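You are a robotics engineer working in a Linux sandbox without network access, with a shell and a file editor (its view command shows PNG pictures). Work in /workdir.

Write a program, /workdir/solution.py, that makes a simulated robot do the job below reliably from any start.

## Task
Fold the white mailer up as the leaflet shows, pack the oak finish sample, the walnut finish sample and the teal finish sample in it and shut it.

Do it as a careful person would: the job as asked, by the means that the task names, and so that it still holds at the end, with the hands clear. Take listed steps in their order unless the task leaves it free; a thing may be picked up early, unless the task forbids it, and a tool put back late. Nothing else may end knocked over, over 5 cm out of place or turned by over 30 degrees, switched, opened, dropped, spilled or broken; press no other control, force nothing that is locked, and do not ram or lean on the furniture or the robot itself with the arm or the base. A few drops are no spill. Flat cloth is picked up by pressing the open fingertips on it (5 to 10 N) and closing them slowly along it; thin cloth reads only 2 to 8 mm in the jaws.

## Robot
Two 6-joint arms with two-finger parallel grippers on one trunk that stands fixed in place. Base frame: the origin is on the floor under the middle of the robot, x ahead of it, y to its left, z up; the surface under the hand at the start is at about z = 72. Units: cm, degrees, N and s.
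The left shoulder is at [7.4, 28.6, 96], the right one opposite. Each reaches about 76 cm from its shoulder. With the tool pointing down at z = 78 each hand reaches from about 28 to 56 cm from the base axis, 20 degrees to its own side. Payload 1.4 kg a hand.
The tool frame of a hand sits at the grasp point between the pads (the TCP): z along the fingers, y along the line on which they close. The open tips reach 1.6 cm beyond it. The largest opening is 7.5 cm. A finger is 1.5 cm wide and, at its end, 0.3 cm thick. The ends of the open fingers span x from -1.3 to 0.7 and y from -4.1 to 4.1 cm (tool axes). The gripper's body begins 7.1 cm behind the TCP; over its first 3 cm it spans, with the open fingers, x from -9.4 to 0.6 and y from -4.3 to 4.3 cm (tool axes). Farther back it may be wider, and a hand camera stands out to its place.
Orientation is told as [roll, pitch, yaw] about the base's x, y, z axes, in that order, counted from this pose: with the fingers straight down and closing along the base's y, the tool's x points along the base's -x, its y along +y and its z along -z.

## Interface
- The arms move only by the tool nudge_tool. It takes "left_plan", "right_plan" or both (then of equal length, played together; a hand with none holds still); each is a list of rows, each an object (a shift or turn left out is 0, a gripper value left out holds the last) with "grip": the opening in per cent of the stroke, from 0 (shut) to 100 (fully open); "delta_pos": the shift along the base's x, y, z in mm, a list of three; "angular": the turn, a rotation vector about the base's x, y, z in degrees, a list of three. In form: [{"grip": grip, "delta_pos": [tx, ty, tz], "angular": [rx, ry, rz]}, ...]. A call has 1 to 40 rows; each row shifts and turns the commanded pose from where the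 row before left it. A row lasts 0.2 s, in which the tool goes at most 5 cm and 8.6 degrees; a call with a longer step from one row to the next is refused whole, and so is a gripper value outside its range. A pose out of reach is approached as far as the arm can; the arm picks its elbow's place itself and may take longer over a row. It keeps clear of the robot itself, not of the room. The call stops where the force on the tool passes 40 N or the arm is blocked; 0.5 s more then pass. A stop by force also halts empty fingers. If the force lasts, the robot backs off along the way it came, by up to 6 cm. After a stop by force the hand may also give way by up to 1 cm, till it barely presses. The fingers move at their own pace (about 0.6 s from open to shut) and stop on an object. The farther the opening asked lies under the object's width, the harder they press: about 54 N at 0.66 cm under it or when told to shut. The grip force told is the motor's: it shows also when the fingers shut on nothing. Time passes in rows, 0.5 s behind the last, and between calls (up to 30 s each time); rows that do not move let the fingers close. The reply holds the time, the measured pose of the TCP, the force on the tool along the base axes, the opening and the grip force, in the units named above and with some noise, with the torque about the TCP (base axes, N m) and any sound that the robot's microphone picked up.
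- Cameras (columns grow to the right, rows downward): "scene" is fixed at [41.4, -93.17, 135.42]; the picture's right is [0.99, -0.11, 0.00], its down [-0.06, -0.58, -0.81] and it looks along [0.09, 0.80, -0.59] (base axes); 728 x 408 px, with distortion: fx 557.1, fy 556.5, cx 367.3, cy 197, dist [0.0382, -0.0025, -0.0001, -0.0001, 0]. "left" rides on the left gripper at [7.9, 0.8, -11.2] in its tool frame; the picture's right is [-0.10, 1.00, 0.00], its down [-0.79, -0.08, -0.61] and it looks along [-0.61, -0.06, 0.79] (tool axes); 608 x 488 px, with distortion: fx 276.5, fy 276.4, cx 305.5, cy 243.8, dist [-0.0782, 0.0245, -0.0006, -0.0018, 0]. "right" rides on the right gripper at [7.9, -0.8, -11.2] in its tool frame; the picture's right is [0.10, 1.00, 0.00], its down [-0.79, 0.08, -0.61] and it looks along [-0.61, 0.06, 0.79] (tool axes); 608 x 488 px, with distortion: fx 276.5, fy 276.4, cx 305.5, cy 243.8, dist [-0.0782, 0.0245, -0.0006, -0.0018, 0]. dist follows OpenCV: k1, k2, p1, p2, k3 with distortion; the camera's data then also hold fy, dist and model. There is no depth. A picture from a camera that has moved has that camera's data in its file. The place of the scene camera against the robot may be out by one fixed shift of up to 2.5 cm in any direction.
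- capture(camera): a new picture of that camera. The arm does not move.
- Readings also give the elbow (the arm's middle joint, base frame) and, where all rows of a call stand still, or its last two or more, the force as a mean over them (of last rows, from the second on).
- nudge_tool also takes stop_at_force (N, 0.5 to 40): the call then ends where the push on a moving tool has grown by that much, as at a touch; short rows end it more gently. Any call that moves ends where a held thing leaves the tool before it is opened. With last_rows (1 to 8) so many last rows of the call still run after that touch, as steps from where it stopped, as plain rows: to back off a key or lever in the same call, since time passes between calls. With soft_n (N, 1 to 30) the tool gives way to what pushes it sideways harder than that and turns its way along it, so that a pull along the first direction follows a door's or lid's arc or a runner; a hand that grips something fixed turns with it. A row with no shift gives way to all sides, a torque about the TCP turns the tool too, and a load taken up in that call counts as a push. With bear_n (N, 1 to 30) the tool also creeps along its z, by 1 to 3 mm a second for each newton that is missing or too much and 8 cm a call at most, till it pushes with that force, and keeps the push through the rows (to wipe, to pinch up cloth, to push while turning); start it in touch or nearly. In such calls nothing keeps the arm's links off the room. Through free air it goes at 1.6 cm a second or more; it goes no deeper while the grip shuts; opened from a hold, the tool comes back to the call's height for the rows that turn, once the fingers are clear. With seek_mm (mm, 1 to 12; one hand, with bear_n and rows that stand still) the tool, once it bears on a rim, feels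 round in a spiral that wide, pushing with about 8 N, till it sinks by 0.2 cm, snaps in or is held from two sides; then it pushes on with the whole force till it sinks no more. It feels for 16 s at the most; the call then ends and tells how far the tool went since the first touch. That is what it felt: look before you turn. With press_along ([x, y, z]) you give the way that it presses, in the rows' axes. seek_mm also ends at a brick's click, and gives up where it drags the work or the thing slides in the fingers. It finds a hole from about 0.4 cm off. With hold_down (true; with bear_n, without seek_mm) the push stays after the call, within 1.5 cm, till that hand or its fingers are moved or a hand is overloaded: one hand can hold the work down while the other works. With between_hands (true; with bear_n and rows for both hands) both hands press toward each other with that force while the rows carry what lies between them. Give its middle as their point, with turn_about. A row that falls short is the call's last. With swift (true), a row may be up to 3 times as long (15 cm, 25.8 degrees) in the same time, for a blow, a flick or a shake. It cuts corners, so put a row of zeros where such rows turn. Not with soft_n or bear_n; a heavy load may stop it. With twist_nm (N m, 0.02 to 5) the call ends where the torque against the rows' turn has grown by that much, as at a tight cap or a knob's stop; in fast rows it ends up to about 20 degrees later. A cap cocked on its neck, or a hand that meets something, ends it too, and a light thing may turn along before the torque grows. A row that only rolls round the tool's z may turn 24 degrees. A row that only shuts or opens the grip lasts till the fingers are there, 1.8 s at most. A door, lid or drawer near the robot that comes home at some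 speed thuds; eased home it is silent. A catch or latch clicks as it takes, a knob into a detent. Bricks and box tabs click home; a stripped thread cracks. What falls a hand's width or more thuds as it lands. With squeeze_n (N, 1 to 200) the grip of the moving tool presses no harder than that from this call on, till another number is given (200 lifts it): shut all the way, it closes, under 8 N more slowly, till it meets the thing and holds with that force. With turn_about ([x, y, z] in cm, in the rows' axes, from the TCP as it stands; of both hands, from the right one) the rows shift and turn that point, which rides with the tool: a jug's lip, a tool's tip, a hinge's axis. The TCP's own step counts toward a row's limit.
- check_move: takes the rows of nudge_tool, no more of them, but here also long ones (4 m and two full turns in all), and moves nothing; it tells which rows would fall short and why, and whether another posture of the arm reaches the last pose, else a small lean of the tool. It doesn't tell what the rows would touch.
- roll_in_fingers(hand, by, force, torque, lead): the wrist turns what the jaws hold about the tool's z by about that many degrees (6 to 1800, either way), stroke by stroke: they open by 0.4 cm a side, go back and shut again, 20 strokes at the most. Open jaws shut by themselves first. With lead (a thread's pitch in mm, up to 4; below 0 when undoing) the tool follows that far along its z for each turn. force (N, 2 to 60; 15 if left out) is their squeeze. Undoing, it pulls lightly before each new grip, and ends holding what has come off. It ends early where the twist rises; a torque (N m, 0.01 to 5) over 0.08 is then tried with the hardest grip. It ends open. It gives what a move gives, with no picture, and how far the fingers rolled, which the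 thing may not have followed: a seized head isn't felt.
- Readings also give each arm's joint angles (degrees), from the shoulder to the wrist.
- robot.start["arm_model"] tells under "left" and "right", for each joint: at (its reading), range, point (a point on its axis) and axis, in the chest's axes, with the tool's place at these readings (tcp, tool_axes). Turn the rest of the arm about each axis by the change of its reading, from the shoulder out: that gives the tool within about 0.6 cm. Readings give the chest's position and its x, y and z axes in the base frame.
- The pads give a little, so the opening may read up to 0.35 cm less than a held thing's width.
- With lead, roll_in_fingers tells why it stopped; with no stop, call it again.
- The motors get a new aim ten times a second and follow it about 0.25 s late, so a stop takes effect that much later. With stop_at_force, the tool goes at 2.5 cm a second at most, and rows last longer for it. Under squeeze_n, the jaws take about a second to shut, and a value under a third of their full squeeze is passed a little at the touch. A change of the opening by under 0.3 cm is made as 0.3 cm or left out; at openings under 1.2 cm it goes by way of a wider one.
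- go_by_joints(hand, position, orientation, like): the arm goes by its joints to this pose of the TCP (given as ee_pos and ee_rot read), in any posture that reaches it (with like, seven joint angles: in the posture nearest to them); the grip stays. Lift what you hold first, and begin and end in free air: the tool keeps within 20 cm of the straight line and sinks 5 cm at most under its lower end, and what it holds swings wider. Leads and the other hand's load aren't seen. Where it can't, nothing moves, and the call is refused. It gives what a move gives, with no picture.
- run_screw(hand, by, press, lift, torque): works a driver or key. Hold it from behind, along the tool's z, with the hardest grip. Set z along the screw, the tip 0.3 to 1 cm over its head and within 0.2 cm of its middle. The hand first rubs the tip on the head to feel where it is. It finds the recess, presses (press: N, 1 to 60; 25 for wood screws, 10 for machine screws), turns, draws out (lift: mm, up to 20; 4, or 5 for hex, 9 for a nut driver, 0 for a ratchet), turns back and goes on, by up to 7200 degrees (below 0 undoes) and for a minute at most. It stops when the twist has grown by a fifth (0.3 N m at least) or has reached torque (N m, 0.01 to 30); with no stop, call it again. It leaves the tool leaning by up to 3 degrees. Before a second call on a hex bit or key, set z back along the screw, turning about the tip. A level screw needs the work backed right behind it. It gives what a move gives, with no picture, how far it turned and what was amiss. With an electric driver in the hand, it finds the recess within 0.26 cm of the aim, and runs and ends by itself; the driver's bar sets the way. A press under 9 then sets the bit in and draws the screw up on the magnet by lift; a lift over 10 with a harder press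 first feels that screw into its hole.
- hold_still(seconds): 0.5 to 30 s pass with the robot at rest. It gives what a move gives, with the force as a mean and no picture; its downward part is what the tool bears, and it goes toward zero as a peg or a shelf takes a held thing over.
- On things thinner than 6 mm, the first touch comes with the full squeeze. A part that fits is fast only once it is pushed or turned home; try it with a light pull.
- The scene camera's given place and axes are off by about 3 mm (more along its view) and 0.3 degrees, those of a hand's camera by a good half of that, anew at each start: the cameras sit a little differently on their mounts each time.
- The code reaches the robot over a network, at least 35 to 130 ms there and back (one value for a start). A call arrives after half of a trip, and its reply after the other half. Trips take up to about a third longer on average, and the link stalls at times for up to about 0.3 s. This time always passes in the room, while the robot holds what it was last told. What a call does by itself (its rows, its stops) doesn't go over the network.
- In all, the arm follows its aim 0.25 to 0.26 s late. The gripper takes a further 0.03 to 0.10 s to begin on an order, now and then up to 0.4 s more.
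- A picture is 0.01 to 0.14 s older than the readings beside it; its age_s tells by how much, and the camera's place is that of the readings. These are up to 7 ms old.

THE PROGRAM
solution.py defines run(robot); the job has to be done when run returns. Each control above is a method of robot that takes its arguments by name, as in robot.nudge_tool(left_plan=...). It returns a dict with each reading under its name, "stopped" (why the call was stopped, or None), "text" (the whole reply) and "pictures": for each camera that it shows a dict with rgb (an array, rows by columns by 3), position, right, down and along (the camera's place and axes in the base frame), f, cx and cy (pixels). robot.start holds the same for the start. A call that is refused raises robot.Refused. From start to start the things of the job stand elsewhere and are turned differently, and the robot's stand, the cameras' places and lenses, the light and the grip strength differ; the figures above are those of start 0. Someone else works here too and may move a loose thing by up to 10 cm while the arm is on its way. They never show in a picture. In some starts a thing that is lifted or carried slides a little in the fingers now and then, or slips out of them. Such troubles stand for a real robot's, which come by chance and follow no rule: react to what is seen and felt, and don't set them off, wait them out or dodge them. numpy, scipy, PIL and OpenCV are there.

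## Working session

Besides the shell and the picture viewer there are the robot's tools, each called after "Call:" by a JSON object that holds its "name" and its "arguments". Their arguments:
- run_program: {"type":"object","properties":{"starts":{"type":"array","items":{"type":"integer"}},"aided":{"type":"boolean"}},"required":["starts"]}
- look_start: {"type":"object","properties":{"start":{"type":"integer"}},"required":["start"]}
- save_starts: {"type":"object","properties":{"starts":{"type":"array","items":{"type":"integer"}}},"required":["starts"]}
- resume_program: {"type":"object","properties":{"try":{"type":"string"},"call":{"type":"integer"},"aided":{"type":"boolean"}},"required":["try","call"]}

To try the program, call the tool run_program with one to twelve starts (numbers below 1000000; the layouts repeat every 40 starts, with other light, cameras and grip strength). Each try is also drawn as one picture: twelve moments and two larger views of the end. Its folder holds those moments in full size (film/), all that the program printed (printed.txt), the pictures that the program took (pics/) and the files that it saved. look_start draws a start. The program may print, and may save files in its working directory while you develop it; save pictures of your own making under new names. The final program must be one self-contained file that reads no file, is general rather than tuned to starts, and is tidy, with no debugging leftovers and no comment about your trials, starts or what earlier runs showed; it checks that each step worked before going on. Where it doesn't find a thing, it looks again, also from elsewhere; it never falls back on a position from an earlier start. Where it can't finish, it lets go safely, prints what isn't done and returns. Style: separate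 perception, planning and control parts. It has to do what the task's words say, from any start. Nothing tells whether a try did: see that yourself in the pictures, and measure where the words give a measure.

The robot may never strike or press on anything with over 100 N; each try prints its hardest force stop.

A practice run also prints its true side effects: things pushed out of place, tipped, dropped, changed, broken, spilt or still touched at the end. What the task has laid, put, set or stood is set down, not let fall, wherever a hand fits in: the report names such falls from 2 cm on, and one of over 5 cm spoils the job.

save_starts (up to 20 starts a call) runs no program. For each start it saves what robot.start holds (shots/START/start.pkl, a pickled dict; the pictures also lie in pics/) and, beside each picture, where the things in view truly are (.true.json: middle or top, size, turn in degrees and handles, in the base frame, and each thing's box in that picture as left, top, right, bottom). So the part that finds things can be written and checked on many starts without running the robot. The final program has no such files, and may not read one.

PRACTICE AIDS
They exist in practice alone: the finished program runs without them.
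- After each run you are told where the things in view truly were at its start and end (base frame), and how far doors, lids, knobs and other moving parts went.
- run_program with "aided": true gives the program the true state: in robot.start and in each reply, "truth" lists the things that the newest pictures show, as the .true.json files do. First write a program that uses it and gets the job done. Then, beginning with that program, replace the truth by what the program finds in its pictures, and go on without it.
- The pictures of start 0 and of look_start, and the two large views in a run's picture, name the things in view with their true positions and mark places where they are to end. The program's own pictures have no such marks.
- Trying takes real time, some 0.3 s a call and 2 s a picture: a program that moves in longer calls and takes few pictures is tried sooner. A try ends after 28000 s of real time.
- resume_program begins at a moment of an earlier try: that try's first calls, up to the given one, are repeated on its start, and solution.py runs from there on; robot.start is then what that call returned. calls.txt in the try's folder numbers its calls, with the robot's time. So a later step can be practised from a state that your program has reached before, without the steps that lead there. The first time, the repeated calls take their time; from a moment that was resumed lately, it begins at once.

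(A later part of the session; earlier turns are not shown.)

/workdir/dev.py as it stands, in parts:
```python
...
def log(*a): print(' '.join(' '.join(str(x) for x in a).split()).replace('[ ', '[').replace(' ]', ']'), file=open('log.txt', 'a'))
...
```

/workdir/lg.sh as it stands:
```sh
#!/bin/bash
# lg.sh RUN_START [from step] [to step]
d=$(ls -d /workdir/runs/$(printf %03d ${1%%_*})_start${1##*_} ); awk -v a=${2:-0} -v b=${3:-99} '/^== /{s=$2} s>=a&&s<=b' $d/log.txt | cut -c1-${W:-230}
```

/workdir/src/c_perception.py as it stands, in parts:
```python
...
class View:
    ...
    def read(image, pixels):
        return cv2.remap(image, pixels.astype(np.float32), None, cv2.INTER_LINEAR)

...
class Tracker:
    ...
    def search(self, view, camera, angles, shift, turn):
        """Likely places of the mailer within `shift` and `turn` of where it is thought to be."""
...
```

```bash
cd /workdir && for s in 0 5 7 13 17; do echo "## $s"; W=150 ./lg.sh 87_$s 7 8 | grep -vE 'roll_side:(1299|130[0-4])' | awk '/RECOVER/{exit} {print}' | grep -E 'LOOK|bw=|fw=|roll_side:13(09|1)|press' ; done
```

```text
## 0
251#131 square_wa:1263 L[-5.4 5. 3.8]l25 o0.3 fw=89
256#133 nudge_bac:1282 R[8.1 -6.9 20.4]l55 bw=86
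257#134 nudge_bac:1284 R[7. -6.8 20.4]l55 bw=89
LOOK 23 right share 0.92 score 127 [39. 11. 0.7] B[-0. 0.1 0.4] bw 89/89 fw 88/89 lid -0/-0 rw -0/0
277#147 roll_side:1310 R[0. -8.2 5.3]l32 o5.5 riw=37 rwt=85
278#148 roll_side:1310 R[0.4 -7.5 4.2]l34e[0.1 1.1 0.6] o4.2 riw=41 rwt=91
279#149 roll_side:1310 R[0.6 -8. 3.7]l34e[0.3 1.1 0.9] o2.6 riw=53 row=90 rwt=99
280#150 roll_side:1312 R[0.8 -7.8 2.7]l34e[0.3 0.9 1.] o3.2
282#151 roll_side:1313 R[0.8 -8.4 2.7]l34e[0.3 1. 1.] o1.8 riw=86 rwt=82
285#152 roll_side:1314 R[1.6 -8.6 2.7]l45e[-1.4 0.8 -0.1] o1.6 fw=87 riw=96 rwt=75 B[0.7 1.1 2.7]
287#153 press_hom:1322 R[2.2 -8.3 2.1]l46e[-0.8 1. 0.2] o1.6
290#154 press_hom:1322 R[2.2 -8.2 1.8]l46e[-0.7 1.1 -0.1] o1.7
292#155 press_hom:1322 R[2.3 -8.2 1.8]l47e[-0.7 1.2 -0.1] o1.7
## 5
230#114 nudge_bac:1282 R[8. -6.8 20.3]l55 bw=86
232#115 nudge_bac:1284 R[7.1 -6.7 20.2]l55 bw=89
LOOK 19 right share 0.96 score 139 [37.4 13.9 0.1] B[0. 0. 0.3] bw 90/89 fw 89/89 lid -1/-0 rw -1/0
247#123 roll_side:1305 R[-0.2 -10.7 10.3]l39e[-0.2 -0.4 -0.6] bw=86 rbe=88 rfe=89 row=80
252#128 roll_side:1310 R[0.1 -8.4 5.4]l32 o5.5 riw=39 rwt=82
254#129 roll_side:1310 R[0.3 -7.7 3.9]l33e[-0. 0.9 0.3] o4.2 row=88 rwt=96
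254#130 roll_side:1310 R[0.3 -8.2 3.6]l33e[0. 0.9 0.8] o2.5 riw=55 row=90 rwt=99
256#131 roll_side:1312 R[0.8 -7.9 2.7]l34e[0.3 0.8 1.] o3.2 rwt=97
258#132 roll_side:1313 R[0.9 -8.9 2.4]l34e[0.4 0.5 0.7] o0.9 fw=88 riw=110 rwt=70
260#133 roll_side:1314 R[2.7 -9.2 2.3]l46e[-0.3 0.1 -0.5] o1.5
263#134 press_hom:1322 R[2.9 -8.9 2.3]l48e[-0.1 0.4 0.4] o1.0
265#135 press_hom:1322 R[3. -8.7 2.1]l48e[0. 0.6 0.2] o1.0
268#136 press_hom:1322 R[2.9 -8.7 2.]l48e[-0.1 0.6 0.1] o1.0
## 7
247#124 nudge_bac:1282 R[8.2 -6.9 20.]l55e[0.2 -0.2 -0.6] bw=85
249#125 nudge_bac:1284 R[7. -6.9 20.2]l55 bw=88
LOOK 21 right share 0.97 score 142 [39.6 11.3 0.1] B[0. -0. -0.3] bw 89/88 fw 89/89 lid -1/-0 rw -1/0
269#138 roll_side:1310 R[0.1 -8.3 5.]l32 o5.5 riw=27 row=88 rwt=98
270#139 roll_side:1310 R[0.7 -7.6 4.1]l34e[0.4 1. 0.5] o4.2 riw=36
271#140 roll_side:1310 R[0.9 -8.3 3.7]l34e[0.6 0.8 0.9] o2.6 riw=57
272#141 roll_side:1312 R[1.1 -7.9 2.5]l34e[0.6 0.8 0.8] o3.2 riw=54
274#142 roll_side:1313 R[1.1 -8.3 2.6]l34e[0.6 1.1 0.9] o1.9 riw=86 rwt=81
276#143 roll_side:1314 R[1.7 -8.5 2.6]l44e[-1.3 0.8 -0.2] o1.6 riw=97 rwt=74 B[0.3 0.9 2.7]
279#144 press_hom:1322 R[2.3 -8.4 2.1]l46e[-0.7 0.9 0.1] o1.7
281#145 press_hom:1322 R[2.3 -8.3 2.]l46e[-0.7 1. 0.1] o1.7
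284#146 press_hom:1322 R[2.4 -8.3 2.1]l47e[-0.5 1.1 0.2] o1.7
## 13
237#121 nudge_bac:1282 R[8.1 -6.8 20.1]l55 bw=86
239#122 nudge_bac:1284 R[7.1 -6.8 20.4]l55 bw=89
LOOK 21 right share 0.97 score 141 [39.6 12.3 0.2] B[0. 0. -0.] bw 89/89 fw 89/89 lid -1/-0 rw -0/0
259#135 roll_side:1310 R[0.1 -8.1 5.1]l32 o5.5 riw=36 rwt=88
260#136 roll_side:1310 R[0.6 -7.7 4.]l34e[0.3 0.9 0.4] o4.2 row=88 rwt=98
261#137 roll_side:1310 R[0.8 -8.2 3.5]l34e[0.5 0.9 0.7] o2.6 riw=55 row=90
262#138 roll_side:1312 R[1. -7.9 2.5]l34e[0.5 0.8 0.8] o3.2
264#139 roll_side:1313 R[0.9 -8.5 2.5]l34e[0.4 0.9 0.8] o1.8 riw=87 rwt=81
268#141 roll_side:1314 R[3. -9.3 2.8]l47 o1.5 bw=87 riw=99 B[0.3 0.6 0.6] stopped in row 8 (right hand): the held thing left the tool; the commanded p
271#142 press_hom:1322 R[3.1 -9. 2.9]l48e[0.1 0.3 0.9] o0.9 heard: click, click
273#143 press_hom:1322 R[3.2 -8.9 2.9]l49e[0.2 0.4 1.] o0.9
276#144 press_hom:1324 R[3.1 -9.1 2.7]l49e[0.1 0.2 0.8] o0.9
LOOK 22 left share 0.96 score 138 [39.7 12.9 0.6] B[0.2 0. 0.2] lid -3/0 lw -1/0
## 17
275#146 square_wa:1263 L[-5.5 5.1 3.7]l24 o0.2 fw=88
280#148 nudge_bac:1282 R[8. -7. 20.5]l55 bw=88
281#149 nudge_bac:1284 R[7.1 -6.8 20.7]l55 bw=89
LOOK 26 right share 0.97 score 144 [39. 22. -0.2] B[-0. 0.1 0.3] bw 90/89 fw 88/88 lid -1/-0 rw -0/0
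302#162 roll_side:1310 R[0.1 -8.2 5.3]l32 o5.5 riw=32 rwt=91
303#163 roll_side:1310 R[0.4 -7.7 3.9]l33e[0.1 0.9 0.3] o4.3 riw=37 row=89 rwt=98
304#164 roll_side:1310 R[0.5 -8.1 3.4]l34e[0.2 1. 0.6] o2.7 riw=59
305#165 roll_side:1312 R[0.7 -7.8 2.7]l34e[0.2 0.9 1.] o3.2 riw=55
307#166 roll_side:1313 R[0.8 -8.9 2.7]l34e[0.3 0.5 1.] o0.8 bw=88 riw=106 rwt=74 B[0.2 0.7 1.4]
309#167 roll_side:1314 R[2.7 -9.1 2.1]l45e[-0.3 0.3 -0.7] o1.5 riw=99 rwt=81 heard: click, click
312#168 press_hom:1322 R[2.7 -8.8 1.9]l47e[-0.3 0.5 -0.] o0.9
315#169 press_hom:1322 R[2.7 -8.5 1.9]l47e[-0.3 0.8 -0.] o0.9 rwt=83
318#170 press_hom:1324 R[2.7 -8.9 1.9]l46e[-0.3 0.5 -0.] o0.9
LOOK 27 left share 0.91 score 122 [38.9 22.7 0.4] B[0.3 -0.1 0.3] lid -3/-0 lw -1/0
```

```bash
cd /workdir && cat > tmp/q2.py <<'EOF'
import glob,re
for d in sorted(glob.glob('runs/0[6-9]*')):
    try: L=open(d+'/log.txt').read().split('\n')
    except: continue
    A={};inp=False
    for i,l in enumerate(L):
        if l.startswith('  ') or l.startswith('LOOK') or l.startswith('END'): continue
        for k,v in re.findall(r'\b([a-z]{2,4})=(-?\d+)',l): A[k]=int(v)
        if 'press_hom' in l and 'press_hom' not in L[i+1]:
            s='r' if ' R[' in l else 'l'
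            blk=' '.join(L[i-6:i+1])
            print(d[5:],s,'CLICK' if 'click' in blk else '-----',{k:A.get(k) for k in ('bw','fw',s+'wt',s+'iw',s+'ow')},re.findall(r' o[\d.]+',l))
EOF
python tmp/q2.py; W=150 ./lg.sh 87_5 8 12 | awk '/RECOVER/{f=1} f' | grep -E 'LOOK|==|bw=|fw=|wt=|press' | head -50
```

```text
072_start21 r ----- {'bw': 81, 'fw': 93, 'rwt': 59, 'riw': 120, 'row': 90} [' o0.9']
075_start21 l CLICK {'bw': 92, 'fw': None, 'lwt': 61, 'liw': 119, 'low': 90} []
080_start21 l ----- {'bw': 90, 'fw': 88, 'lwt': 29, 'liw': -1, 'low': 0} []
081_start21 l CLICK {'bw': None, 'fw': None, 'lwt': 83, 'liw': 97, 'low': 90} [' o0.9']
081_start21 r CLICK {'bw': None, 'fw': None, 'rwt': 80, 'riw': 101, 'row': 89} [' o0.9']
084_start2 l CLICK {'bw': 86, 'fw': 87, 'lwt': 80, 'liw': 102, 'low': 90} [' o0.9']
084_start2 r CLICK {'bw': 87, 'fw': 87, 'rwt': 86, 'riw': 95, 'row': 90} [' o0.9']
084_start33 l CLICK {'bw': 85, 'fw': 89, 'lwt': 80, 'liw': 101, 'low': 89} [' o0.9']
084_start33 r CLICK {'bw': 87, 'fw': 89, 'rwt': 80, 'riw': 99, 'row': 89} [' o0.9']
084_start33 r ----- {'bw': 89, 'fw': 89, 'rwt': 82, 'riw': 99, 'row': 89} [' o0.9']
084_start33 r ----- {'bw': 89, 'fw': 89, 'rwt': 90, 'riw': 90, 'row': 89} [' o0.9']
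084_start5 l ----- {'bw': 85, 'fw': 92, 'lwt': 70, 'liw': 109, 'low': 90} [' o1.1']
084_start5 l ----- {'bw': 84, 'fw': 88, 'lwt': 149, 'liw': -19, 'low': 0} [' o2.3']
086_start11 r ----- {'bw': 82, 'fw': 88, 'rwt': 71, 'riw': 109, 'row': 90} [' o0.9']
086_start5 r ----- {'bw': 84, 'fw': 90, 'rwt': 69, 'riw': 105, 'row': 89} [' o1.3']
087_start0 r ----- {'bw': 89, 'fw': 87, 'rwt': 75, 'riw': 96, 'row': 90} [' o1.7']
087_start13 r CLICK {'bw': 87, 'fw': 89, 'rwt': 81, 'riw': 99, 'row': 90} [' o0.9']
087_start13 l CLICK {'bw': 88, 'fw': 89, 'lwt': 81, 'liw': 100, 'low': 90} [' o0.9']
087_start17 r CLICK {'bw': 88, 'fw': 88, 'rwt': 83, 'riw': 99, 'row': 89} [' o0.9']
087_start17 l CLICK {'bw': 88, 'fw': 88, 'lwt': 79, 'liw': 100, 'low': 90} [' o0.9']
087_start5 r ----- {'bw': 86, 'fw': 88, 'rwt': 70, 'riw': 110, 'row': 90} [' o1.0']
087_start5 l ----- {'bw': 86, 'fw': 83, 'lwt': 70, 'liw': 110, 'low': 90} [' o0.9']
087_start7 r ----- {'bw': 88, 'fw': 88, 'rwt': 74, 'riw': 97, 'row': 88} [' o1.7']
087_start7 r ----- {'bw': 92, 'fw': 88, 'rwt': 68, 'riw': 74, 'row': 2} [' o0.3']
== 8 RECOVER call 136
LOOK 20 left share 0.93 score 144 [37.5 14.5 -0.] B[0.1 -0.2 -0.2] fw 87/88 bw 87/? lid -0/-0 row 91/90 rwt 70/69 riw 108/109 rfe 90/90 rbe 90/90
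LOOK 21 right share 0.90 score 125 [37.5 14.4 -0.1] B[0.1 -0.1 -0.1] fw 88/88 bw 86/? lid -1/-0 row 90/90 rwt 71/69 riw 108/109 rfe 90/90 rbe 90/90
== 9 move_to_middle call 148
299#150 hold_side:1189 R[3. -9.2 2.2]l47 o0.9 riw=108 rwt=72 B[0.1 0.3 -0.1]
LOOK 22 left share 0.94 score 134 [37.4 14.8 -0.1] B[0.1 -0.1 -0.1] lid -0/-0
LOOK 23 left share 0.94 score 133 [41.3 7.4 0.1] B[0.2 0. 0.2] lid -0/-0 lw -1/0
== 10 fold_ears(1,) call 157
338#175 fold_ear:1236 L[-3.1 6.1 2.8]l38 fw=83
LOOK 24 left share 0.85 score 118 [41.5 7.2 -0.4] B[0.2 0. 0.2] lbe 84/? lfe 87/88 bw 86/86 fw 83/83 lid -0/-0 lw -1/0
== 11 clear_wing(1,) call 179
== 12 lock_wall(1,) call 179
357#183 roll_side:1304 R[3.4 -9.4 2.3]l48e[0.3 0.5 0.2] o0.9 liw=6 low=12 lwt=7
361#185 roll_side:1308 L[0.2 9.6 10.1]l39 o2.9 lbe=90 lfe=90 liw=13 low=90 lwt=16
362#186 roll_side:1308 L[0.2 9.2 9.3]l35 o5.0 lwt=38
363#187 roll_side:1308 L[0.1 8.8 8.2]l32 o6.5 lwt=63
364#188 roll_side:1308 L[-0. 8.7 6.7]l32 o6.6 liw=17 lwt=81
365#189 roll_side:1310 L[0.2 8.5 5.1]l32 o5.5 liw=37 lwt=87
366#190 roll_side:1310 L[0.5 8. 3.9]l33e[0.2 -0.6 0.3] o4.2 liw=47 lwt=89
368#192 roll_side:1312 L[1. 8.2 2.2]l34e[0.5 -0.5 0.5] o3.2 liw=65 lwt=90
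370#193 roll_side:1313 L[1.1 9.1 2.3]l34e[0.6 -0.3 0.6] o0.8 liw=110 lwt=70 B[0.4 -0.3 -0.4]
375#195 press_hom:1322 L[3.3 9.2 2.7]l48e[0.3 -0.2 0.8] o0.9
377#196 press_hom:1322 L[3.3 9. 2.7]l48e[0.4 -0.4 0.8] o0.9
380#197 press_hom:1322 L[3.4 9. 2.6]l49e[0.4 -0.4 0.7] o0.9
== 12 RECOVER call 197
END t 380 cpu 20 bw=86 fw=83 lbe=90 rbe=90 rfe=89 low=90 lwt=70 riw=108 row=90 rwt=72 lfe=90 liw=110
```

```bash
cd /workdir && cat > tmp/q3.py <<'EOF'
import glob,re
for d in sorted(glob.glob('runs/0[7-9]*')):
    try: L=open(d+'/log.txt').read().split('\n')
    except: continue
    idx=[i for i,l in enumerate(L) if 'lift_edge' in l and 'L[' in l and 'lift_edge' in L[i+1] and 'L[' not in L[i+1] and re.search(r'R\[\S+ \S+ (0|1)\.',l)]
    for n,i in enumerate(idx):
        if n>1 and not 'tilt' in L[i+1]: continue
        print(d[5:],n,re.search(r'R\[.*?\]l\d+',L[i-1]).group(),re.search(r'R\[.*?\]l\d+',L[i]).group(),L[i+1].split(' ',2)[2][:80])
EOF
python tmp/q3.py; W=150 ./lg.sh 87_28 1 1 | tail -5;  W=150 ./lg.sh 87_28 2 2 | grep LOOK
```

```text
100#69 stroke:1009 L[10.2 2.6 1.9]l12 R[-9.6 -4.5 1.5]l12
102#70 see_blank:1016 L[10.6 9. 19.]l11 o7.5 R[-13. 4.9 19.]l10 o7.5 B[-0.3 1.3 -6.7]
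LOOK 20 left share 0.98 score 183 [39.8 11. 73.3] B[-0.1 0.1 0.1]
LOOK 21 right share 0.96 score 159 [39.8 10.9 73.3] B[-0.1 0.1 0.]
== 1 turn_blank call 123
LOOK 22 left share 0.70 score 76 [40.1 11. 73.8] B[-0.1 0.3 0.3] tilt12 fw 20/1 bw -1/? lid 1/?
LOOK 23 right share 0.73 score 101 [39.9 11.1 73.9] B[-0.1 0.1 0.2] tilt12 fw 24/1 bw -1/? lid 1/?Traceback (most recent call last):
  File "/workdir/tmp/q3.py", line 8, in <module>
    print(d[5:],n,re.search(r'R\[.*?\]l\d+',L[i-1]).group(),re.search(r'R\[.*?\]l\d+',L[i]).group(),L[i+1].split(' ',2)[2][:80])
                  ^^^^^^^^^^^^^^^^^^^^^^^^^^^^^^^^^^^^^^^
AttributeError: 'NoneType' object has no attribute 'group'
```

```bash
cd /workdir && cat > tmp/q3.py <<'EOF'
import glob,re
for d in sorted(glob.glob('runs/0[7-9]*')):
    try: L=open(d+'/log.txt').read().split('\n')
    except: continue
    idx=[i for i,l in enumerate(L) if 'lift_edge' in l and 'L[' in l and 'lift_edge' in L[i+1] and 'L[' not in L[i+1] and re.search(r'R\[\S+ \S+ (0|1)\.',l)]
    for n,i in enumerate(idx):
        if n>1 and not 'bw=' in L[i+1]: continue
        g=lambda l:(re.search(r'R\[.*?\]l?\d*',l) or re.search('','')).group()
        print(d[5:],n,g(L[i-1]),g(L[i]),L[i+1].split(' ',2)[2][:80])
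EOF
python tmp/q3.py
```

```text
072_start21 0 R[-9.7 -4.3 0.6] R[-8.5 -4.2 0.7] R[-4.2 -4.3 12.2] e[-0.3 0. -0.5] o7.5 bw=38 fw=7 B[1.2 0.1 0.6] tilt38
084_start11 0 R[-9.5 -4.3 0.7]l11 R[-8.5 -4. 0.7]l11 R[-4.2 -4.1 12.3]l9 o7.5 bw=38 fw=7 B[1.4 -0. 0.3] tilt38
084_start2 0 R[-9.7 -4.3 0.8]l11 R[-8.7 -4.1 0.7]l10 R[-0.5 -4.5 12.7]l17e[3.4 -0.2 0.] o7.5 bw=4 tilt4
084_start2 1 R[-10. -4.3 0.7]l10 R[-8.3 -4.4 0.8]l11 R[-3.2 -4.3 12.2]l12e[0.7 -0. -0.4] o7.5 bw=42 fw=6 B[1.7 -0.1 0.6] tilt43
084_start33 0 R[-9.6 -4. 0.9]l11 R[-8.8 -3.6 0.8]l10 R[-4.7 -3.7 12.]l9e[-0.8 0.6 -0.6] o7.5 bw=36 fw=7 B[1.2 -0. 0.5] tilt37
084_start5 0 R[-9.7 -4.2 0.6]l10 R[-8.4 -4.1 0.7]l10 R[-4. -4.1 12.2]l10 o7.5 bw=38 fw=7 B[1.3 0.1 0.3] tilt38
086_start11 0 R[-9.5 -4.3 0.6]l10 R[-8.6 -3.9 0.5]l10 R[-4.4 -4. 12.1]l9e[-0.5 0.3 -0.5] o7.5 bw=37 fw=7 B[1.3 0. 0.5] tilt38
086_start5 0 R[-9.5 -4.3 0.7]l11 R[-8.5 -4.2 0.6]l11 R[-4.2 -4.2 12.1]l10e[-0.3 0.1 -0.6] o7.5 bw=37 fw=7 B[1.2 0. -0.] tilt38
087_start0 0 R[-9.8 -4.3 0.7]l11 R[-8.8 -4.1 0.6]l10 R[-4.3 -4.1 12.2]l9e[-0.5 0.2 -0.4] o7.5 bw=38 fw=7 B[1.3 -0. 0.4] tilt38
087_start11 0 R[-9.7 -4.3 0.6]l10 R[-8.5 -4. 0.6]l10 R[-4.3 -4. 12.1]l9e[-0.4 0.3 -0.5] o7.5 bw=37 fw=7 B[1.3 -0.1 0.3] tilt38
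087_start13 0 R[-9.5 -4.4 0.7]l11 R[-8.7 -4.2 0.6]l10 R[-4.4 -4.3 12.]l9e[-0.5 0.1 -0.6] o7.5 bw=37 fw=7 B[1.3 0.1 0.] tilt38
087_start17 0 R[-9.5 -4.4 0.6]l11 R[-8.4 -4.3 0.6]l11 R[-4.1 -4.4 12.1]l10e[-0.2 -0.1 -0.6] o7.5 bw=37 fw=7 B[1.4 0. 0.4] tilt38
087_start28 0 R[-9.6 -4.3 0.8]l11 R[-8.7 -4. 0.8]l10 R[-0.6 -4.4 12.9]l17e[3.3 -0.1 0.2] o7.5
087_start28 1 R[-9.8 -4.4 0.8]l10 R[-8.7 -4.2 0.7]l10 R[-0.9 -4.4 12.9]l16e[3. -0.1 0.3] o7.5
087_start28 5 R[-9.7 -4.3 0.8]l10 R[-8.8 -4. 0.8]l10 R[-2.3 -4.4 12.3]l13e[1.6 -0. -0.4] o7.5 bw=46 fw=6 B[1.7 0.1 0.7] tilt47
087_start28 6 R[-9.6 -4.5 0.8]l11 R[-8.2 -4.2 0.9]l11 R[-1.4 -4.3 12.2]l15e[2.5 0. -0.4] o7.5 bw=48 lid=2 B[1.8 0.1 0.] tilt50
087_start28 7 R[-9.8 -4.3 0.8]l11 R[-8.2 -4.1 0.8]l11 R[-1.6 -4.4 12.4]l15e[2.3 -0. -0.3] o7.5 bw=49 B[1.7 0.1 0.] tilt50
087_start28 8 R[-9.6 -4.5 0.8]l11 R[-8.1 -4.1 0.9]l12 R[-0.8 -4.3 12.2]l16e[3. 0.1 -0.4] o7.5 bw=50 B[2. 0.1 0.] tilt52
087_start28 9 R[-9.7 -4.4 0.8]l11 R[-8.2 -4.2 0.9]l12 R[-1.5 -4.2 12.4]l15e[2.4 0.1 -0.2] o7.5 bw=50 B[1.8 0.1 0.] tilt51
087_start28 10 R[-9.9 -4.4 0.8]l11 R[-8.2 -4.2 1.]l11 R[-2. -4.1 12.4]l14e[1.9 0.3 -0.3] o7.5 bw=48 fw=4 B[1.7 0.1 0.2] tilt49
087_start28 11 R[-9.7 -4.3 0.8]l11 R[-8.3 -4. 0.9]l12 R[-1.2 -4.1 12.2]l16e[2.7 0.2 -0.4] o7.5 bw=50 fw=4 B[1.8 0.1 0.2] tilt51
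087_start33 0 R[-9.4 -4.1 0.9]l11 R[-8.7 -3.9 0.8]l9 R[-0.4 -4.6 12.9]l17e[3.5 -0.3 0.2] o7.5 bw=3 tilt3
087_start33 1 R[-9.5 -4.3 0.9]l11 R[-8.4 -4.1 0.9]l10 R[-2.4 -4.2 12.4]l13e[1.4 0.1 -0.2] o7.5 bw=46 fw=6 B[1.8 0. 0.3] tilt46
087_start33 2 R[-9.5 -4.3 0.9]l11 R[-7.9 -4. 0.9]l11 R[-0.6 -4.3 12.1]l16e[3.2 0. -0.5] o7.5 bw=51 B[2.2 0.1 0.3] tilt52
087_start33 3 R[-9.4 -4.3 0.9]l11 R[-8. -4.1 0.9]l11 R[-1.2 -4.3 12.4]l15e[2.6 0. -0.2] o7.5 bw=50 fw=4 B[2.1 0. 0.3] tilt50
087_start33 4 R[-9.3 -4.4 0.9]l11 R[-8. -4.2 1.]l12 R[-1.6 -4.4 12.5]l15e[2.3 -0.1 -0.1] o7.5 bw=49 fw=4 B[2. -0. 0.3] tilt50
087_start33 5 R[-9.3 -4.3 0.9]l11 R[-7.9 -4.1 1.]l11 R[-0.7 -4.3 12.3]l16e[3.2 -0. -0.3] o7.5 bw=51 B[2.2 0.1 1.] tilt52
087_start33 6 R[-9.4 -4.1 1.]l11 R[-9.4 -3.7 0.8]l8 R[-0.9 -4.2 12.3]l16e[3. 0.1 -0.4] o7.5 bw=45 fw=3 lid=9 B[1.3 0.2 0.7] tilt54
087_start33 7 R[-9.5 -4.1 1.]l11 R[-9.4 -3.6 0.8]l8 R[-1.4 -4.3 12.2]l15e[2.4 0.1 -0.4] o7.5 bw=44 lid=9 B[1.1 0.2 0.7] tilt52
087_start33 8 R[-9.5 -4.2 1.]l11 R[-9.5 -3.7 0.8]l8 R[-0.6 -4.2 12.2]l17e[3.3 0.1 -0.5] o7.5 bw=44 lid=10 B[1.4 0.2 1.2] tilt54
087_start33 9 R[-9.5 -4.1 1.]l11 R[-9.4 -3.7 0.8]l8 R[-1.1 -4.2 12.3]l15e[2.8 0.1 -0.3] o7.5 bw=44 lid=9 B[1.3 0.2 1.2] tilt53
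087_start33 10 R[-9.5 -4.1 1.]l11 R[-9.4 -3.6 0.8]l8 R[-1.6 -4.1 12.4]l14e[2.2 0.2 -0.2] o7.5 bw=43 lid=9 B[1.2 0.1 1.2] tilt52
087_start33 11 R[-9.5 -4.1 1.]l11 R[-9.4 -3.6 0.8]l8 R[-0.7 -4.2 12.2]l16e[3.1 0.1 -0.4] o7.5 bw=43 lid=11 B[1.3 0.1 1.2] tilt54
087_start5 0 R[-9.6 -4.3 0.6]l11 R[-8.4 -4.2 0.7]l11 R[-4.1 -4.3 12.1]l10e[-0.3 -0. -0.5] o7.5 bw=38 fw=7 B[1.3 0.1 0.2] tilt38
087_start7 0 R[-9.8 -4.4 0.7]l11 R[-8.7 -4. 0.6]l10 R[-4.5 -4. 12.1]l9e[-0.6 0.3 -0.5] o7.5 bw=37 fw=7 B[1.3 -0. -0.1] tilt38
```

```bash
cd /workdir && wc -l src/* && cat src/a_geometry.py src/b_models.py
```

```text
   88 src/a_geometry.py
  172 src/b_models.py
  291 src/c_perception.py
  233 src/d_control.py
   98 src/e_plan.py
  705 src/f_job.py
   27 src/g_run.py
 1614 total
"""Fold the white mailer, pack the three finish samples in it and shut it.

Parts: geometry, models (mailer, arm), perception, control, plan.
Units: cm, degrees, N. The mailer's frame lies on the table under the middle of its
base, with x toward the lid, y to the left and z up.
"""
from collections import Counter, namedtuple
from contextlib import suppress
from functools import partial

import cv2
import numpy as np
from scipy.spatial.transform import Rotation

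X, Y, Z = np.eye(3)
TABLE = 72.0
LEFT, RIGHT = 1, -1
NAME = {LEFT: "left", RIGHT: "right"}


class Trouble(Exception):
    """A step did not work out."""


# ---------------------------------------------------------------- geometry

def vec(*values):
    return np.array(values, float)


def unit(v):
    return np.asarray(v, float) / np.linalg.norm(v)


def cos_sin(angle):
    return np.cos(np.radians(angle)), np.sin(np.radians(angle))


def rot(axis, angle):
    """Rotation matrix about a unit axis."""
    c, s = cos_sin(angle)
    x, y, z = axis
    k = np.array([[0, -z, y], [z, 0, -x], [-y, x, 0]])
    return np.eye(3) + s * k + (1 - c) * k @ k


def turned(vector):
    """Rotation matrix of a rotation vector."""
    angle = np.linalg.norm(vector)
    return rot(vector / angle, angle) if angle > 1e-9 else np.eye(3)


def turn_vector(R):
    return Rotation.from_matrix(R).as_rotvec(degrees=True)


def pose(R=np.eye(3), p=(0, 0, 0)):
    T = np.eye(4)
    T[:3, :3], T[:3, 3] = R, p
    return T


def about(point, R):
    return pose(R, point - R @ point)


def inverse(T):
    return pose(T[:3, :3].T, -T[:3, :3].T @ T[:3, 3])


def apply(T, points):
    return np.asarray(points, float) @ T[:3, :3].T + T[:3, 3]


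def small_move(v):
    """Pose of three shifts and a rotation vector."""
    return pose(turned(v[3:6]), v[:3])


def on_table(place):
    """Pose of (x, y, heading) on the table."""
    return pose(rot(Z, place[2]), (place[0], place[1], TABLE))


def wrap(angle, period=360):
    return (angle + period / 2) % period - period / 2


# ---------------------------------------------------------------- models of the mailer and the samples

CARD = 0.3


class Panel:
    """A convex piece of the blank. Its crease lies `reach` from the middle of the base,
    square to `out`, the way in which the panel points while the blank is flat."""

    def __init__(self, parent, out, reach, outline):
        self.parent, self.out, self.reach = parent, np.asarray(out, float), reach
        self.outline = corners = np.array(outline, float)
        sides = np.roll(corners, -1, 0) - corners
        lengths = np.linalg.norm(sides, axis=1)
        normals = np.c_[sides[:, 1], -sides[:, 0], np.zeros(len(sides))] / lengths[:, None]
        normals *= np.sign(((corners - corners.mean(0)) * normals[:, :2]).sum(1))[:, None]
        self.normals = np.vstack([Z, -Z, normals])
        self.offsets = np.r_[CARD, 0, (normals[:, :2] * corners).sum(1)]
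        self.white = np.arange(len(self.normals)) < 2
        self.rim = np.array([[*(corner + side * t / length), z, *(side / length), 0]
                             for corner, side, length in zip(corners, sides, lengths)
                             for t in np.arange(0.3 + (length - 0.6) % 0.7 / 2, length - 0.29, 0.7)
                             for z in (0, CARD)])
        self.axis = np.cross(self.out, Z)

    def mark_crease(self, out, reach):
        """Creases are white like the faces; cut edges are brown."""
        self.white |= (self.normals @ out > 0.999) & (abs(self.offsets - reach) < 0.01)


def make_panels():
    def rect(x0, x1, y0, y1):
        return [(x0, y0), (x1, y0), (x1, y1), (x0, y1)]

    tuck = [(23.12, 8.35), (26.9, 8.35), (28.15, 7.8), (28.75, 7.0), (28.97, 6.1)]
    ear = [(11.87, 9.49), (11.7, 12.3), (10.28, 14.8), (6.4, 14.8), (5.95, 14.5), (5.9, 9.49)]
    inner = [(-5.33, 17.0), (5.33, 17.0), (5.08, 23.36), (-5.08, 23.36)]
    wing = [(22.48, 8.75), (20.45, 14.37), (17.05, 14.37), (15.33, 13.27), (14.0, 12.1),
            (12.82, 10.55), (12.42, 8.75)]
    panels = {"base": Panel(None, X, 0, rect(-5.65, 5.65, -9.83, 9.83)),
              "front wall": Panel("base", -X, 5.65, rect(-12.13, -5.65, -9.49, 9.49)),
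              "back wall": Panel("base", X, 5.65, rect(5.65, 12.12, -9.49, 9.49)),
              "lid": Panel("back wall", X, 12.12, rect(12.12, 23.12, -8.75, 8.75)),
              "tuck": Panel("lid", X, 23.12, tuck + [(x, -y) for x, y in tuck[::-1]])}
    for s, side in NAME.items():
        for name, parent, reach, outline in (
                ("front ear", "front wall", 9.49, [(-x, y) for x, y in ear]),
                ("back ear", "back wall", 9.49, ear),
                ("outer wall", "base", 9.83, rect(-5.79, 5.79, 9.83, 16.33)),
                ("wall top", f"{side} outer wall", 16.33, rect(-5.35, 5.35, 16.33, 17.0)),
                ("inner wall", f"{side} wall top", 17.0, inner),
                ("wing", "lid", 8.75, wing)):
            panels[f"{side} {name}"] = Panel(parent, s * Y, reach, [(x, s * y) for x, y in outline])
    for panel in panels.values():
        if panel.parent:
            panel.mark_crease(-panel.out, -panel.reach)
            panels[panel.parent].mark_crease(panel.out, panel.reach)
    return panels


PANELS = make_panels()


def panel_poses(angles):
    """Where each panel has gone from the flat blank (crease angles: 0 flat, 90 shut)."""
    poses = {"base": np.eye(4)}
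    for name, panel in PANELS.items():
        if panel.parent:
            crease = panel.out * panel.reach + CARD / 2 * Z
            poses[name] = poses[panel.parent] @ about(crease, rot(panel.axis, angles[name]))
    return poses


SAMPLES = ("oak", "walnut", "teal")
SAMPLE = vec(8.0, 5.2, 1.6)
LABEL, LABEL_OFFSET = vec(5.0, 1.45), 1.17
BOARD = 1.4


# ---------------------------------------------------------------- model of an arm

TIP = vec(0, 0, 1.6)


def block(xs, ys, zs):
    return np.array([(x, y, z) for x in xs for y in ys for z in zs], float)


def hand_shapes(opening):
    """Convex parts of a gripper, in the tool's frame."""
    fingers = [np.vstack([block((front, 0.65), (s * opening / 2, s * (opening / 2 + thick)), [z])
                          for z, front, thick in ((1.6, -0.6, 0.25), (-3.5, -5.2, 1.45), (-6.9, -6.5, 2.35))])
               for s in (1, -1)]
    return fingers + [block((-9.6, 0.6), (-4.6, 4.6), (-6.3, -10)), block((-7.4, -1.3), (-3, 3), (-10, -25))]


class Arm:
    """Kinematics of one arm, as its motors read it and as it truly stands.

    `error` holds what sets the two apart: six joint offsets, the shift and tilt of the
    arm's foot, and the shift and turn of the hand camera on its mount."""

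    JOINTS = [0, 1, 3, 4, 5, 6]
    STIFFNESS = vec(80, 80, 80, 12, 10, 10)         # N m per radian, of the servos
    FLEX = vec(0, 0.03, 0.08, 0.5, 0.3, 0)          # degrees per N m, behind the motors
    MASSES = (1.3, 0.85, 0.46, 0.36, 0.55)          # kg, from the upper arm to the hand
    ERROR = np.r_[np.zeros(10), -0.7, np.zeros(7)]
    SPREAD = vec(0.8, 0.5, 0.5, 2.8, 2.5, 2.5, 1.2, 0.4, 0.3, 0.25, 0.3, 0.05,
                 0.2, 0.2, 0.2, 0.15, 0.15, 0.15)

    def __init__(self, model, chest):
        self.zero = np.array(model["at"])[self.JOINTS]
        self.limits = np.array(model["range"])[self.JOINTS]
        self.points = np.array(model["point"])[self.JOINTS] + chest
        self.axes = [unit(model["axis"][j]) for j in self.JOINTS]
        axes = Rotation.from_matrix(np.array(model["tool_axes"]).T).as_matrix()
        self.tool = pose(axes, np.array(model["tcp"]) + chest)

    def chain(self, joints):
        """Pose of the tool, with a point on each joint's axis and these axes."""
        T, points, axes = np.eye(4), [], []
        for point, axis, angle in zip(self.points, self.axes, joints - self.zero):
            points.append(apply(T, point))
            axes.append(T[:3, :3] @ axis)
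            T = T @ about(point, rot(axis, angle))
        return T @ self.tool, np.array(points), np.array(axes)

    def solve(self, goal, joints):
        for _ in range(30):
            T, points, axes = self.chain(joints)
            miss = np.r_[goal[:3, 3] - T[:3, 3], 0.35 * turn_vector(goal[:3, :3] @ T[:3, :3].T)]
            if np.linalg.norm(miss) < 0.005:
                break
            J = np.vstack([np.cross(axes, T[:3, 3] - points).T, 20 * axes.T])
            step = np.degrees(np.linalg.solve(J.T @ J + 0.5 * np.eye(6), J.T @ miss))
            joints = np.clip(joints + step * min(1, 25 / abs(step).max()), *self.limits.T)
        return joints

    def torques(self, joints, force, point):
        _, points, axes = self.chain(joints)
        return np.cross(axes, point - points) @ force / 100

    def sag(self, joints):
        T, points, axes = self.chain(joints)
        centres = [*(points[1:-1] + points[2:]) / 2, apply(T, (-3, 0, -10))]
        return self.FLEX * sum(-0.0981 * mass * np.cross(axes, centre - points)[:, 2] * (np.arange(6) <= link)
                               for link, (mass, centre) in enumerate(zip(self.MASSES, centres), 1))

    def foot(self, error):
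        middle = pose(p=self.points[0])
        return middle @ small_move(error[6:12]) @ inverse(middle)

    def true_tool(self, joints, error):
        return self.foot(error) @ self.chain(joints + error[:6])[0]

    def aim(self, goal, force, point, joints, error):
        """The pose to command so that the tool truly stands at `goal` and presses with
        `force` at `point`; also the joint readings there. Where the arm would be stretched
        too far, the wrist leans toward the shoulder."""
        inward = unit(np.cross(Z, self.points[0] - point))
        for lean in range(0, 60, 3):
            leant = inverse(self.foot(error)) @ about(point, rot(inward, lean)) @ goal
            true = self.solve(leant, joints + error[:6])
            if abs(self.chain(true)[0] - leant).max() < 0.02 and true[2] - error[2] > 32 and true[3] - error[3] < 82:
                break
        else:
            raise Trouble("a pose is out of reach")
        torques = self.torques(true, force, point)
        joints = true - error[:6] - self.sag(true) + self.FLEX * torques
        return self.chain(joints + np.degrees(torques / self.STIFFNESS))[0], joints
```

```bash
cd /workdir && cat src/d_control.py
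```

```text
# ---------------------------------------------------------------- control

DOWN = np.diag([-1.0, 1, -1])
WORLD = np.eye(4)


def tilted(yaw=0, to_x=0, to_y=0):
    """Fingers down and turned by `yaw`; the wrist then leans toward +x and +y."""
    return turned(vec(-to_y, to_x, 0)) @ rot(Z, yaw) @ DOWN


def leaning(angle, way, yaw):
    """The wrist leans by `angle` toward the compass direction `way`, from which `yaw` counts."""
    c, s = cos_sin(way)
    return tilted(way + yaw, angle * c, angle * s)


class Target(namedtuple("Target", "pose opening force point")):
    """Where a tool should truly be, how far open, and with what force it presses on `point`."""

    def moved(self, T):
        return Target(T @ self.pose, self.opening, T[:3, :3] @ self.force, apply(T, self.point))

    def shifted(self, shift):
        return self.moved(pose(p=shift))

    def drawn_back(self, distance):
        return self.shifted(-distance * self.pose[:3, 2])

    def pressing(self, force):
        return self._replace(force=force + np.zeros(3))

    def opened(self, opening):
        return self._replace(opening=opening)


def spot_at(spot, point, attitude, opening=0):
    """Target that puts a spot of the tool at `point`."""
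    return Target(pose(attitude, point - attitude @ spot), opening, np.zeros(3), np.array(point, float))


def tip_at(point, attitude, opening=0, finger=(0, 0, 0)):
    """Target that puts the fingertips at `point`, or the one that lies toward `finger`."""
    return spot_at(TIP + np.sign(attitude[:, 1] @ finger) * opening / 2 * Y, point, attitude, opening)


class Hands:
    """Moves the tools to true poses, given in the mailer's frame unless another is named."""

    def __init__(self, robot, tracker):
        self.robot, self.tracker, self.reply = robot, tracker, robot.start
        self.command = {s: self.read_pose(s) for s in NAME}
        self.grip = {s: self.opening(s) for s in NAME}
        self.target = {s: self.stance(s, WORLD) for s in NAME}
        self.clicks = 0

    @property
    def frame(self):
        return on_table(self.tracker.place)

    def read_pose(self, s):
        turn = Rotation.from_euler("xyz", self.reply[f"{NAME[s]}_ee_rot"], degrees=True)
        return pose(turn.as_matrix() @ DOWN, self.reply[f"{NAME[s]}_ee_pos"])

    def read_joints(self, s):
        return np.array(self.reply[f"{NAME[s]}_joint angles"], float)[Arm.JOINTS]

    def opening(self, s):
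        return self.reply[f"{NAME[s]}_opening"]

    def flex(self, s):
        """How far the load bends each joint behind its motor."""
        arm, joints = self.tracker.arms[s], self.read_joints(s)
        return -arm.FLEX * arm.STIFFNESS * np.radians(arm.solve(self.command[s], joints) - joints)

    def tool(self, s, frame=None):
        """Where the tool truly is."""
        arm, joints = self.tracker.arms[s], self.read_joints(s)
        true = arm.true_tool(joints + arm.sag(joints) + self.flex(s), self.tracker.error(s))
        return inverse(self.frame if frame is None else frame) @ true

    def tip(self, s, frame=None):
        return apply(self.tool(s, frame), TIP)

    def stance(self, s, frame=None):
        """A target at which the tool stays where it is, without a load."""
        tool = self.tool(s, frame)
        return Target(tool, self.grip[s], np.zeros(3), tool[:3, 3])

    def aimed(self, s):
        """The tool's last target."""
        return self.target[s].moved(inverse(self.frame))

    def move(self, paths, step=3.5, turn=8, wait=0, frame=None, **options):
        """Plays a target or a list of them for each hand, at most `step` cm and `turn` degrees a row."""
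        frame = self.frame if frame is None else frame
        paths = {s: [target.moved(frame) for target in (path if isinstance(path, list) else [path])]
                 for s, path in paths.items()}
        self.target.update({s: path[-1] for s, path in paths.items()})
        for _ in range(3):
            if self.play(self.rows(paths, step, turn, wait), options):
                return
            paths = {s: [target] for s, target in self.target.items()}
        raise Trouble("a move was cut short again and again")

    def rows(self, paths, step, turn, wait):
        rows, joints = {s: [] for s in paths}, {s: self.read_joints(s) for s in paths}
        for i in range(max(map(len, paths.values()))):
            legs = {}
            for s, path in paths.items():
                goal, opening, force, point = path[min(i, len(path) - 1)]
                command, joints[s] = self.tracker.arms[s].aim(goal, force, point, joints[s], self.tracker.error(s))
                legs[s] = (command[:3, 3] - self.command[s][:3, 3],
                           turn_vector(command[:3, :3] @ self.command[s][:3, :3].T), self.grip[s], opening)
                self.command[s], self.grip[s] = command, opening
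            count = int(np.ceil(max(max(np.linalg.norm(shift) / step, np.linalg.norm(spin) / turn, 1)
                                    for shift, spin, _, _ in legs.values())))
            for s, (shift, spin, before, after) in legs.items():
                notches = max(1, min(count, int(abs(after - before) / 0.4)))
                grips = before + (after - before) * np.ceil(np.arange(1, count + 1) * notches / count) / notches
                rows[s] += [{"delta_pos": (shift * 10 / count).tolist(), "angular": (spin / count).tolist(),
                             "grip": float(np.clip(grip / 0.075, 0, 100))} for grip in grips]
        return {s: plan + [{"delta_pos": [0, 0, 0]}] * wait for s, plan in rows.items()}

    def play(self, rows, options):
        """Returns False if the call ended only because something left the jaws."""
        for first in range(0, max(map(len, rows.values())), 40):
            plans = {f"{NAME[s]}_plan": plan[first:first + 40] for s, plan in rows.items()}
            self.reply = self.robot.nudge_tool(**plans, **options)
            text, stopped = self.reply["text"], self.reply["stopped"]
            self.clicks += text.count("click")
            if stopped or "short by" in text:
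                for s in NAME if stopped else rows:
                    self.command[s] = self.read_pose(s)
                if "left the tool" in text:
                    return False
                raise Trouble(stopped or "a pose was out of reach")
        return True

    def settle(self, s):
        """At rest in free air a tool reads its command, but for friction; a stop leaves the command uncertain."""
        read, command = self.read_pose(s), self.command[s]
        shift, turn = (read - command)[:3, 3], turn_vector(read[:3, :3] @ command[:3, :3].T)
        self.command[s] = pose(turned(turn - 0.7 * np.clip(turn, -0.7, 0.7)) @ command[:3, :3],
                               command[:3, 3] + shift - 0.7 * np.clip(shift, -0.3, 0.3))

    def dwell(self, seconds):
        self.reply = self.robot.hold_still(seconds=seconds)

    def unwind(self, s, target):
        """Goes to a target by the joints' own way, which never crosses the end of a range."""
        arm, error = self.tracker.arms[s], self.tracker.error(s)
        goal = target.moved(self.frame)
        end = arm.aim(goal.pose, goal.force, goal.point, arm.zero, error)[1]
        tools = [arm.true_tool(joints, error) for joints in np.linspace(self.read_joints(s), end, 6)[1:-1]]
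        self.move({s: [Target(T, goal.opening, goal.force, T[:3, 3]) for T in tools] + [goal]}, frame=WORLD, wait=1)

    def press(self, s, target, force):
        """Comes down gently on a spot and bears on it."""
        self.move({s: [target.shifted(6 * Z), target.shifted(1.5 * Z)]})
        self.move({s: [target, target.pressing(-force * Z)]}, step=0.7)

    def swing(self, s, arc, start, end, target_at, forces, stride, behind=0.4, step=1.5):
        """Pushes a flap round its crease, with a force between `forces` that follows how far
        the fingertip has got. Returns the angle reached."""
        angle, force, outward = start, forces[0], 0
        for _ in range(16):
            goal = min(angle + stride, end)
            push = force * arc.normal((angle + goal) / 2)
            self.move({s: target_at(goal).shifted(outward * arc.along(goal)).pressing(push)}, step=step)
            reached, radius = arc.polar(self.tip(s), behind)
            stalled = force >= forces[1] and reached < angle + 2
            force = np.clip(force + 1.2 * np.radians(goal - reached) * radius, 0, forces[1])
            outward = np.clip(outward + 0.6 * (arc.polar(target_at(reached).point)[1] - radius), -1.5, 1.5)
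            angle = reached
            if angle >= end - 3 or stalled:
                break
        return angle


class Eyes:
    """Takes pictures with the hand cameras and keeps the tracker up to date."""

    def __init__(self, robot, tracker, hands):
        self.robot, self.tracker, self.hands = robot, tracker, hands

    def picture(self, s):
        """A view without the hands in it, the arm's joints and the camera's pose."""
        view = View(self.robot.capture(camera=NAME[s])["pictures"][NAME[s]])
        joints = self.tracker.joints_of(s, view, self.hands.read_joints(s)) + self.hands.flex(s)
        camera = self.tracker.camera(s, joints, self.tracker.error(s))
        for hand in NAME:
            tool = self.hands.tool(hand, camera)
            for shape in hand_shapes(self.hands.opening(hand)):
                view.hide(apply(tool, shape))
        return view, joints, camera

    def look(self, s, loose=None, others=(), shift=12, turn=30):
        """Finds the mailer near where it is thought to be, else within `shift` and `turn`.
        `loose` gives the spreads of the creases to be measured; one with a wide spread may stand
        anywhere. `others` are sets of angles that it may have in place of those expected."""
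        tracker, loose = self.tracker, loose or {}
        view, joints, camera = self.picture(s)

        def better(best, place, angles, margin):
            fit = tracker.fit(s, view, joints, place, angles, loose)
            return fit if fit and (not best or fit.score > best.score + margin) else best

        best, guesses = None, [{**tracker.angles, **other} for other in ({}, *others)]
        for angles in guesses:
            best = better(best, tracker.place, angles, 5)
        covariance = tracker.covariance.copy()
        if not best or best.share() < 0.72:
            tracker.expect(tracker.place, shift, turn)
            for angles in guesses:
                for place in tracker.search(view, camera, angles, shift, turn)[:3]:
                    best = better(best, place, angles, 15)
        for name in [name for name in loose if loose[name] >= 8 and best]:
            angle = tracker.scan(view, best.base, best.angles, name, range(-18 * name.endswith("ear"), 97, 3))
            if abs(angle - best.angles[name]) > 4:
                best = better(best, best.state[:3], {**best.angles, name: angle}, 6)
        tracker.covariance = covariance
        if not best or best.share() < 0.6 or best.score < 25:
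            return None
        tracker.accept(best)
        return best

    def samples(self, s, plane, span):
        """The samples whose tops lie in a plane of the robot's frame."""
        view, _, camera = self.picture(s)
        return find_samples(view, inverse(camera) @ plane, span)
```

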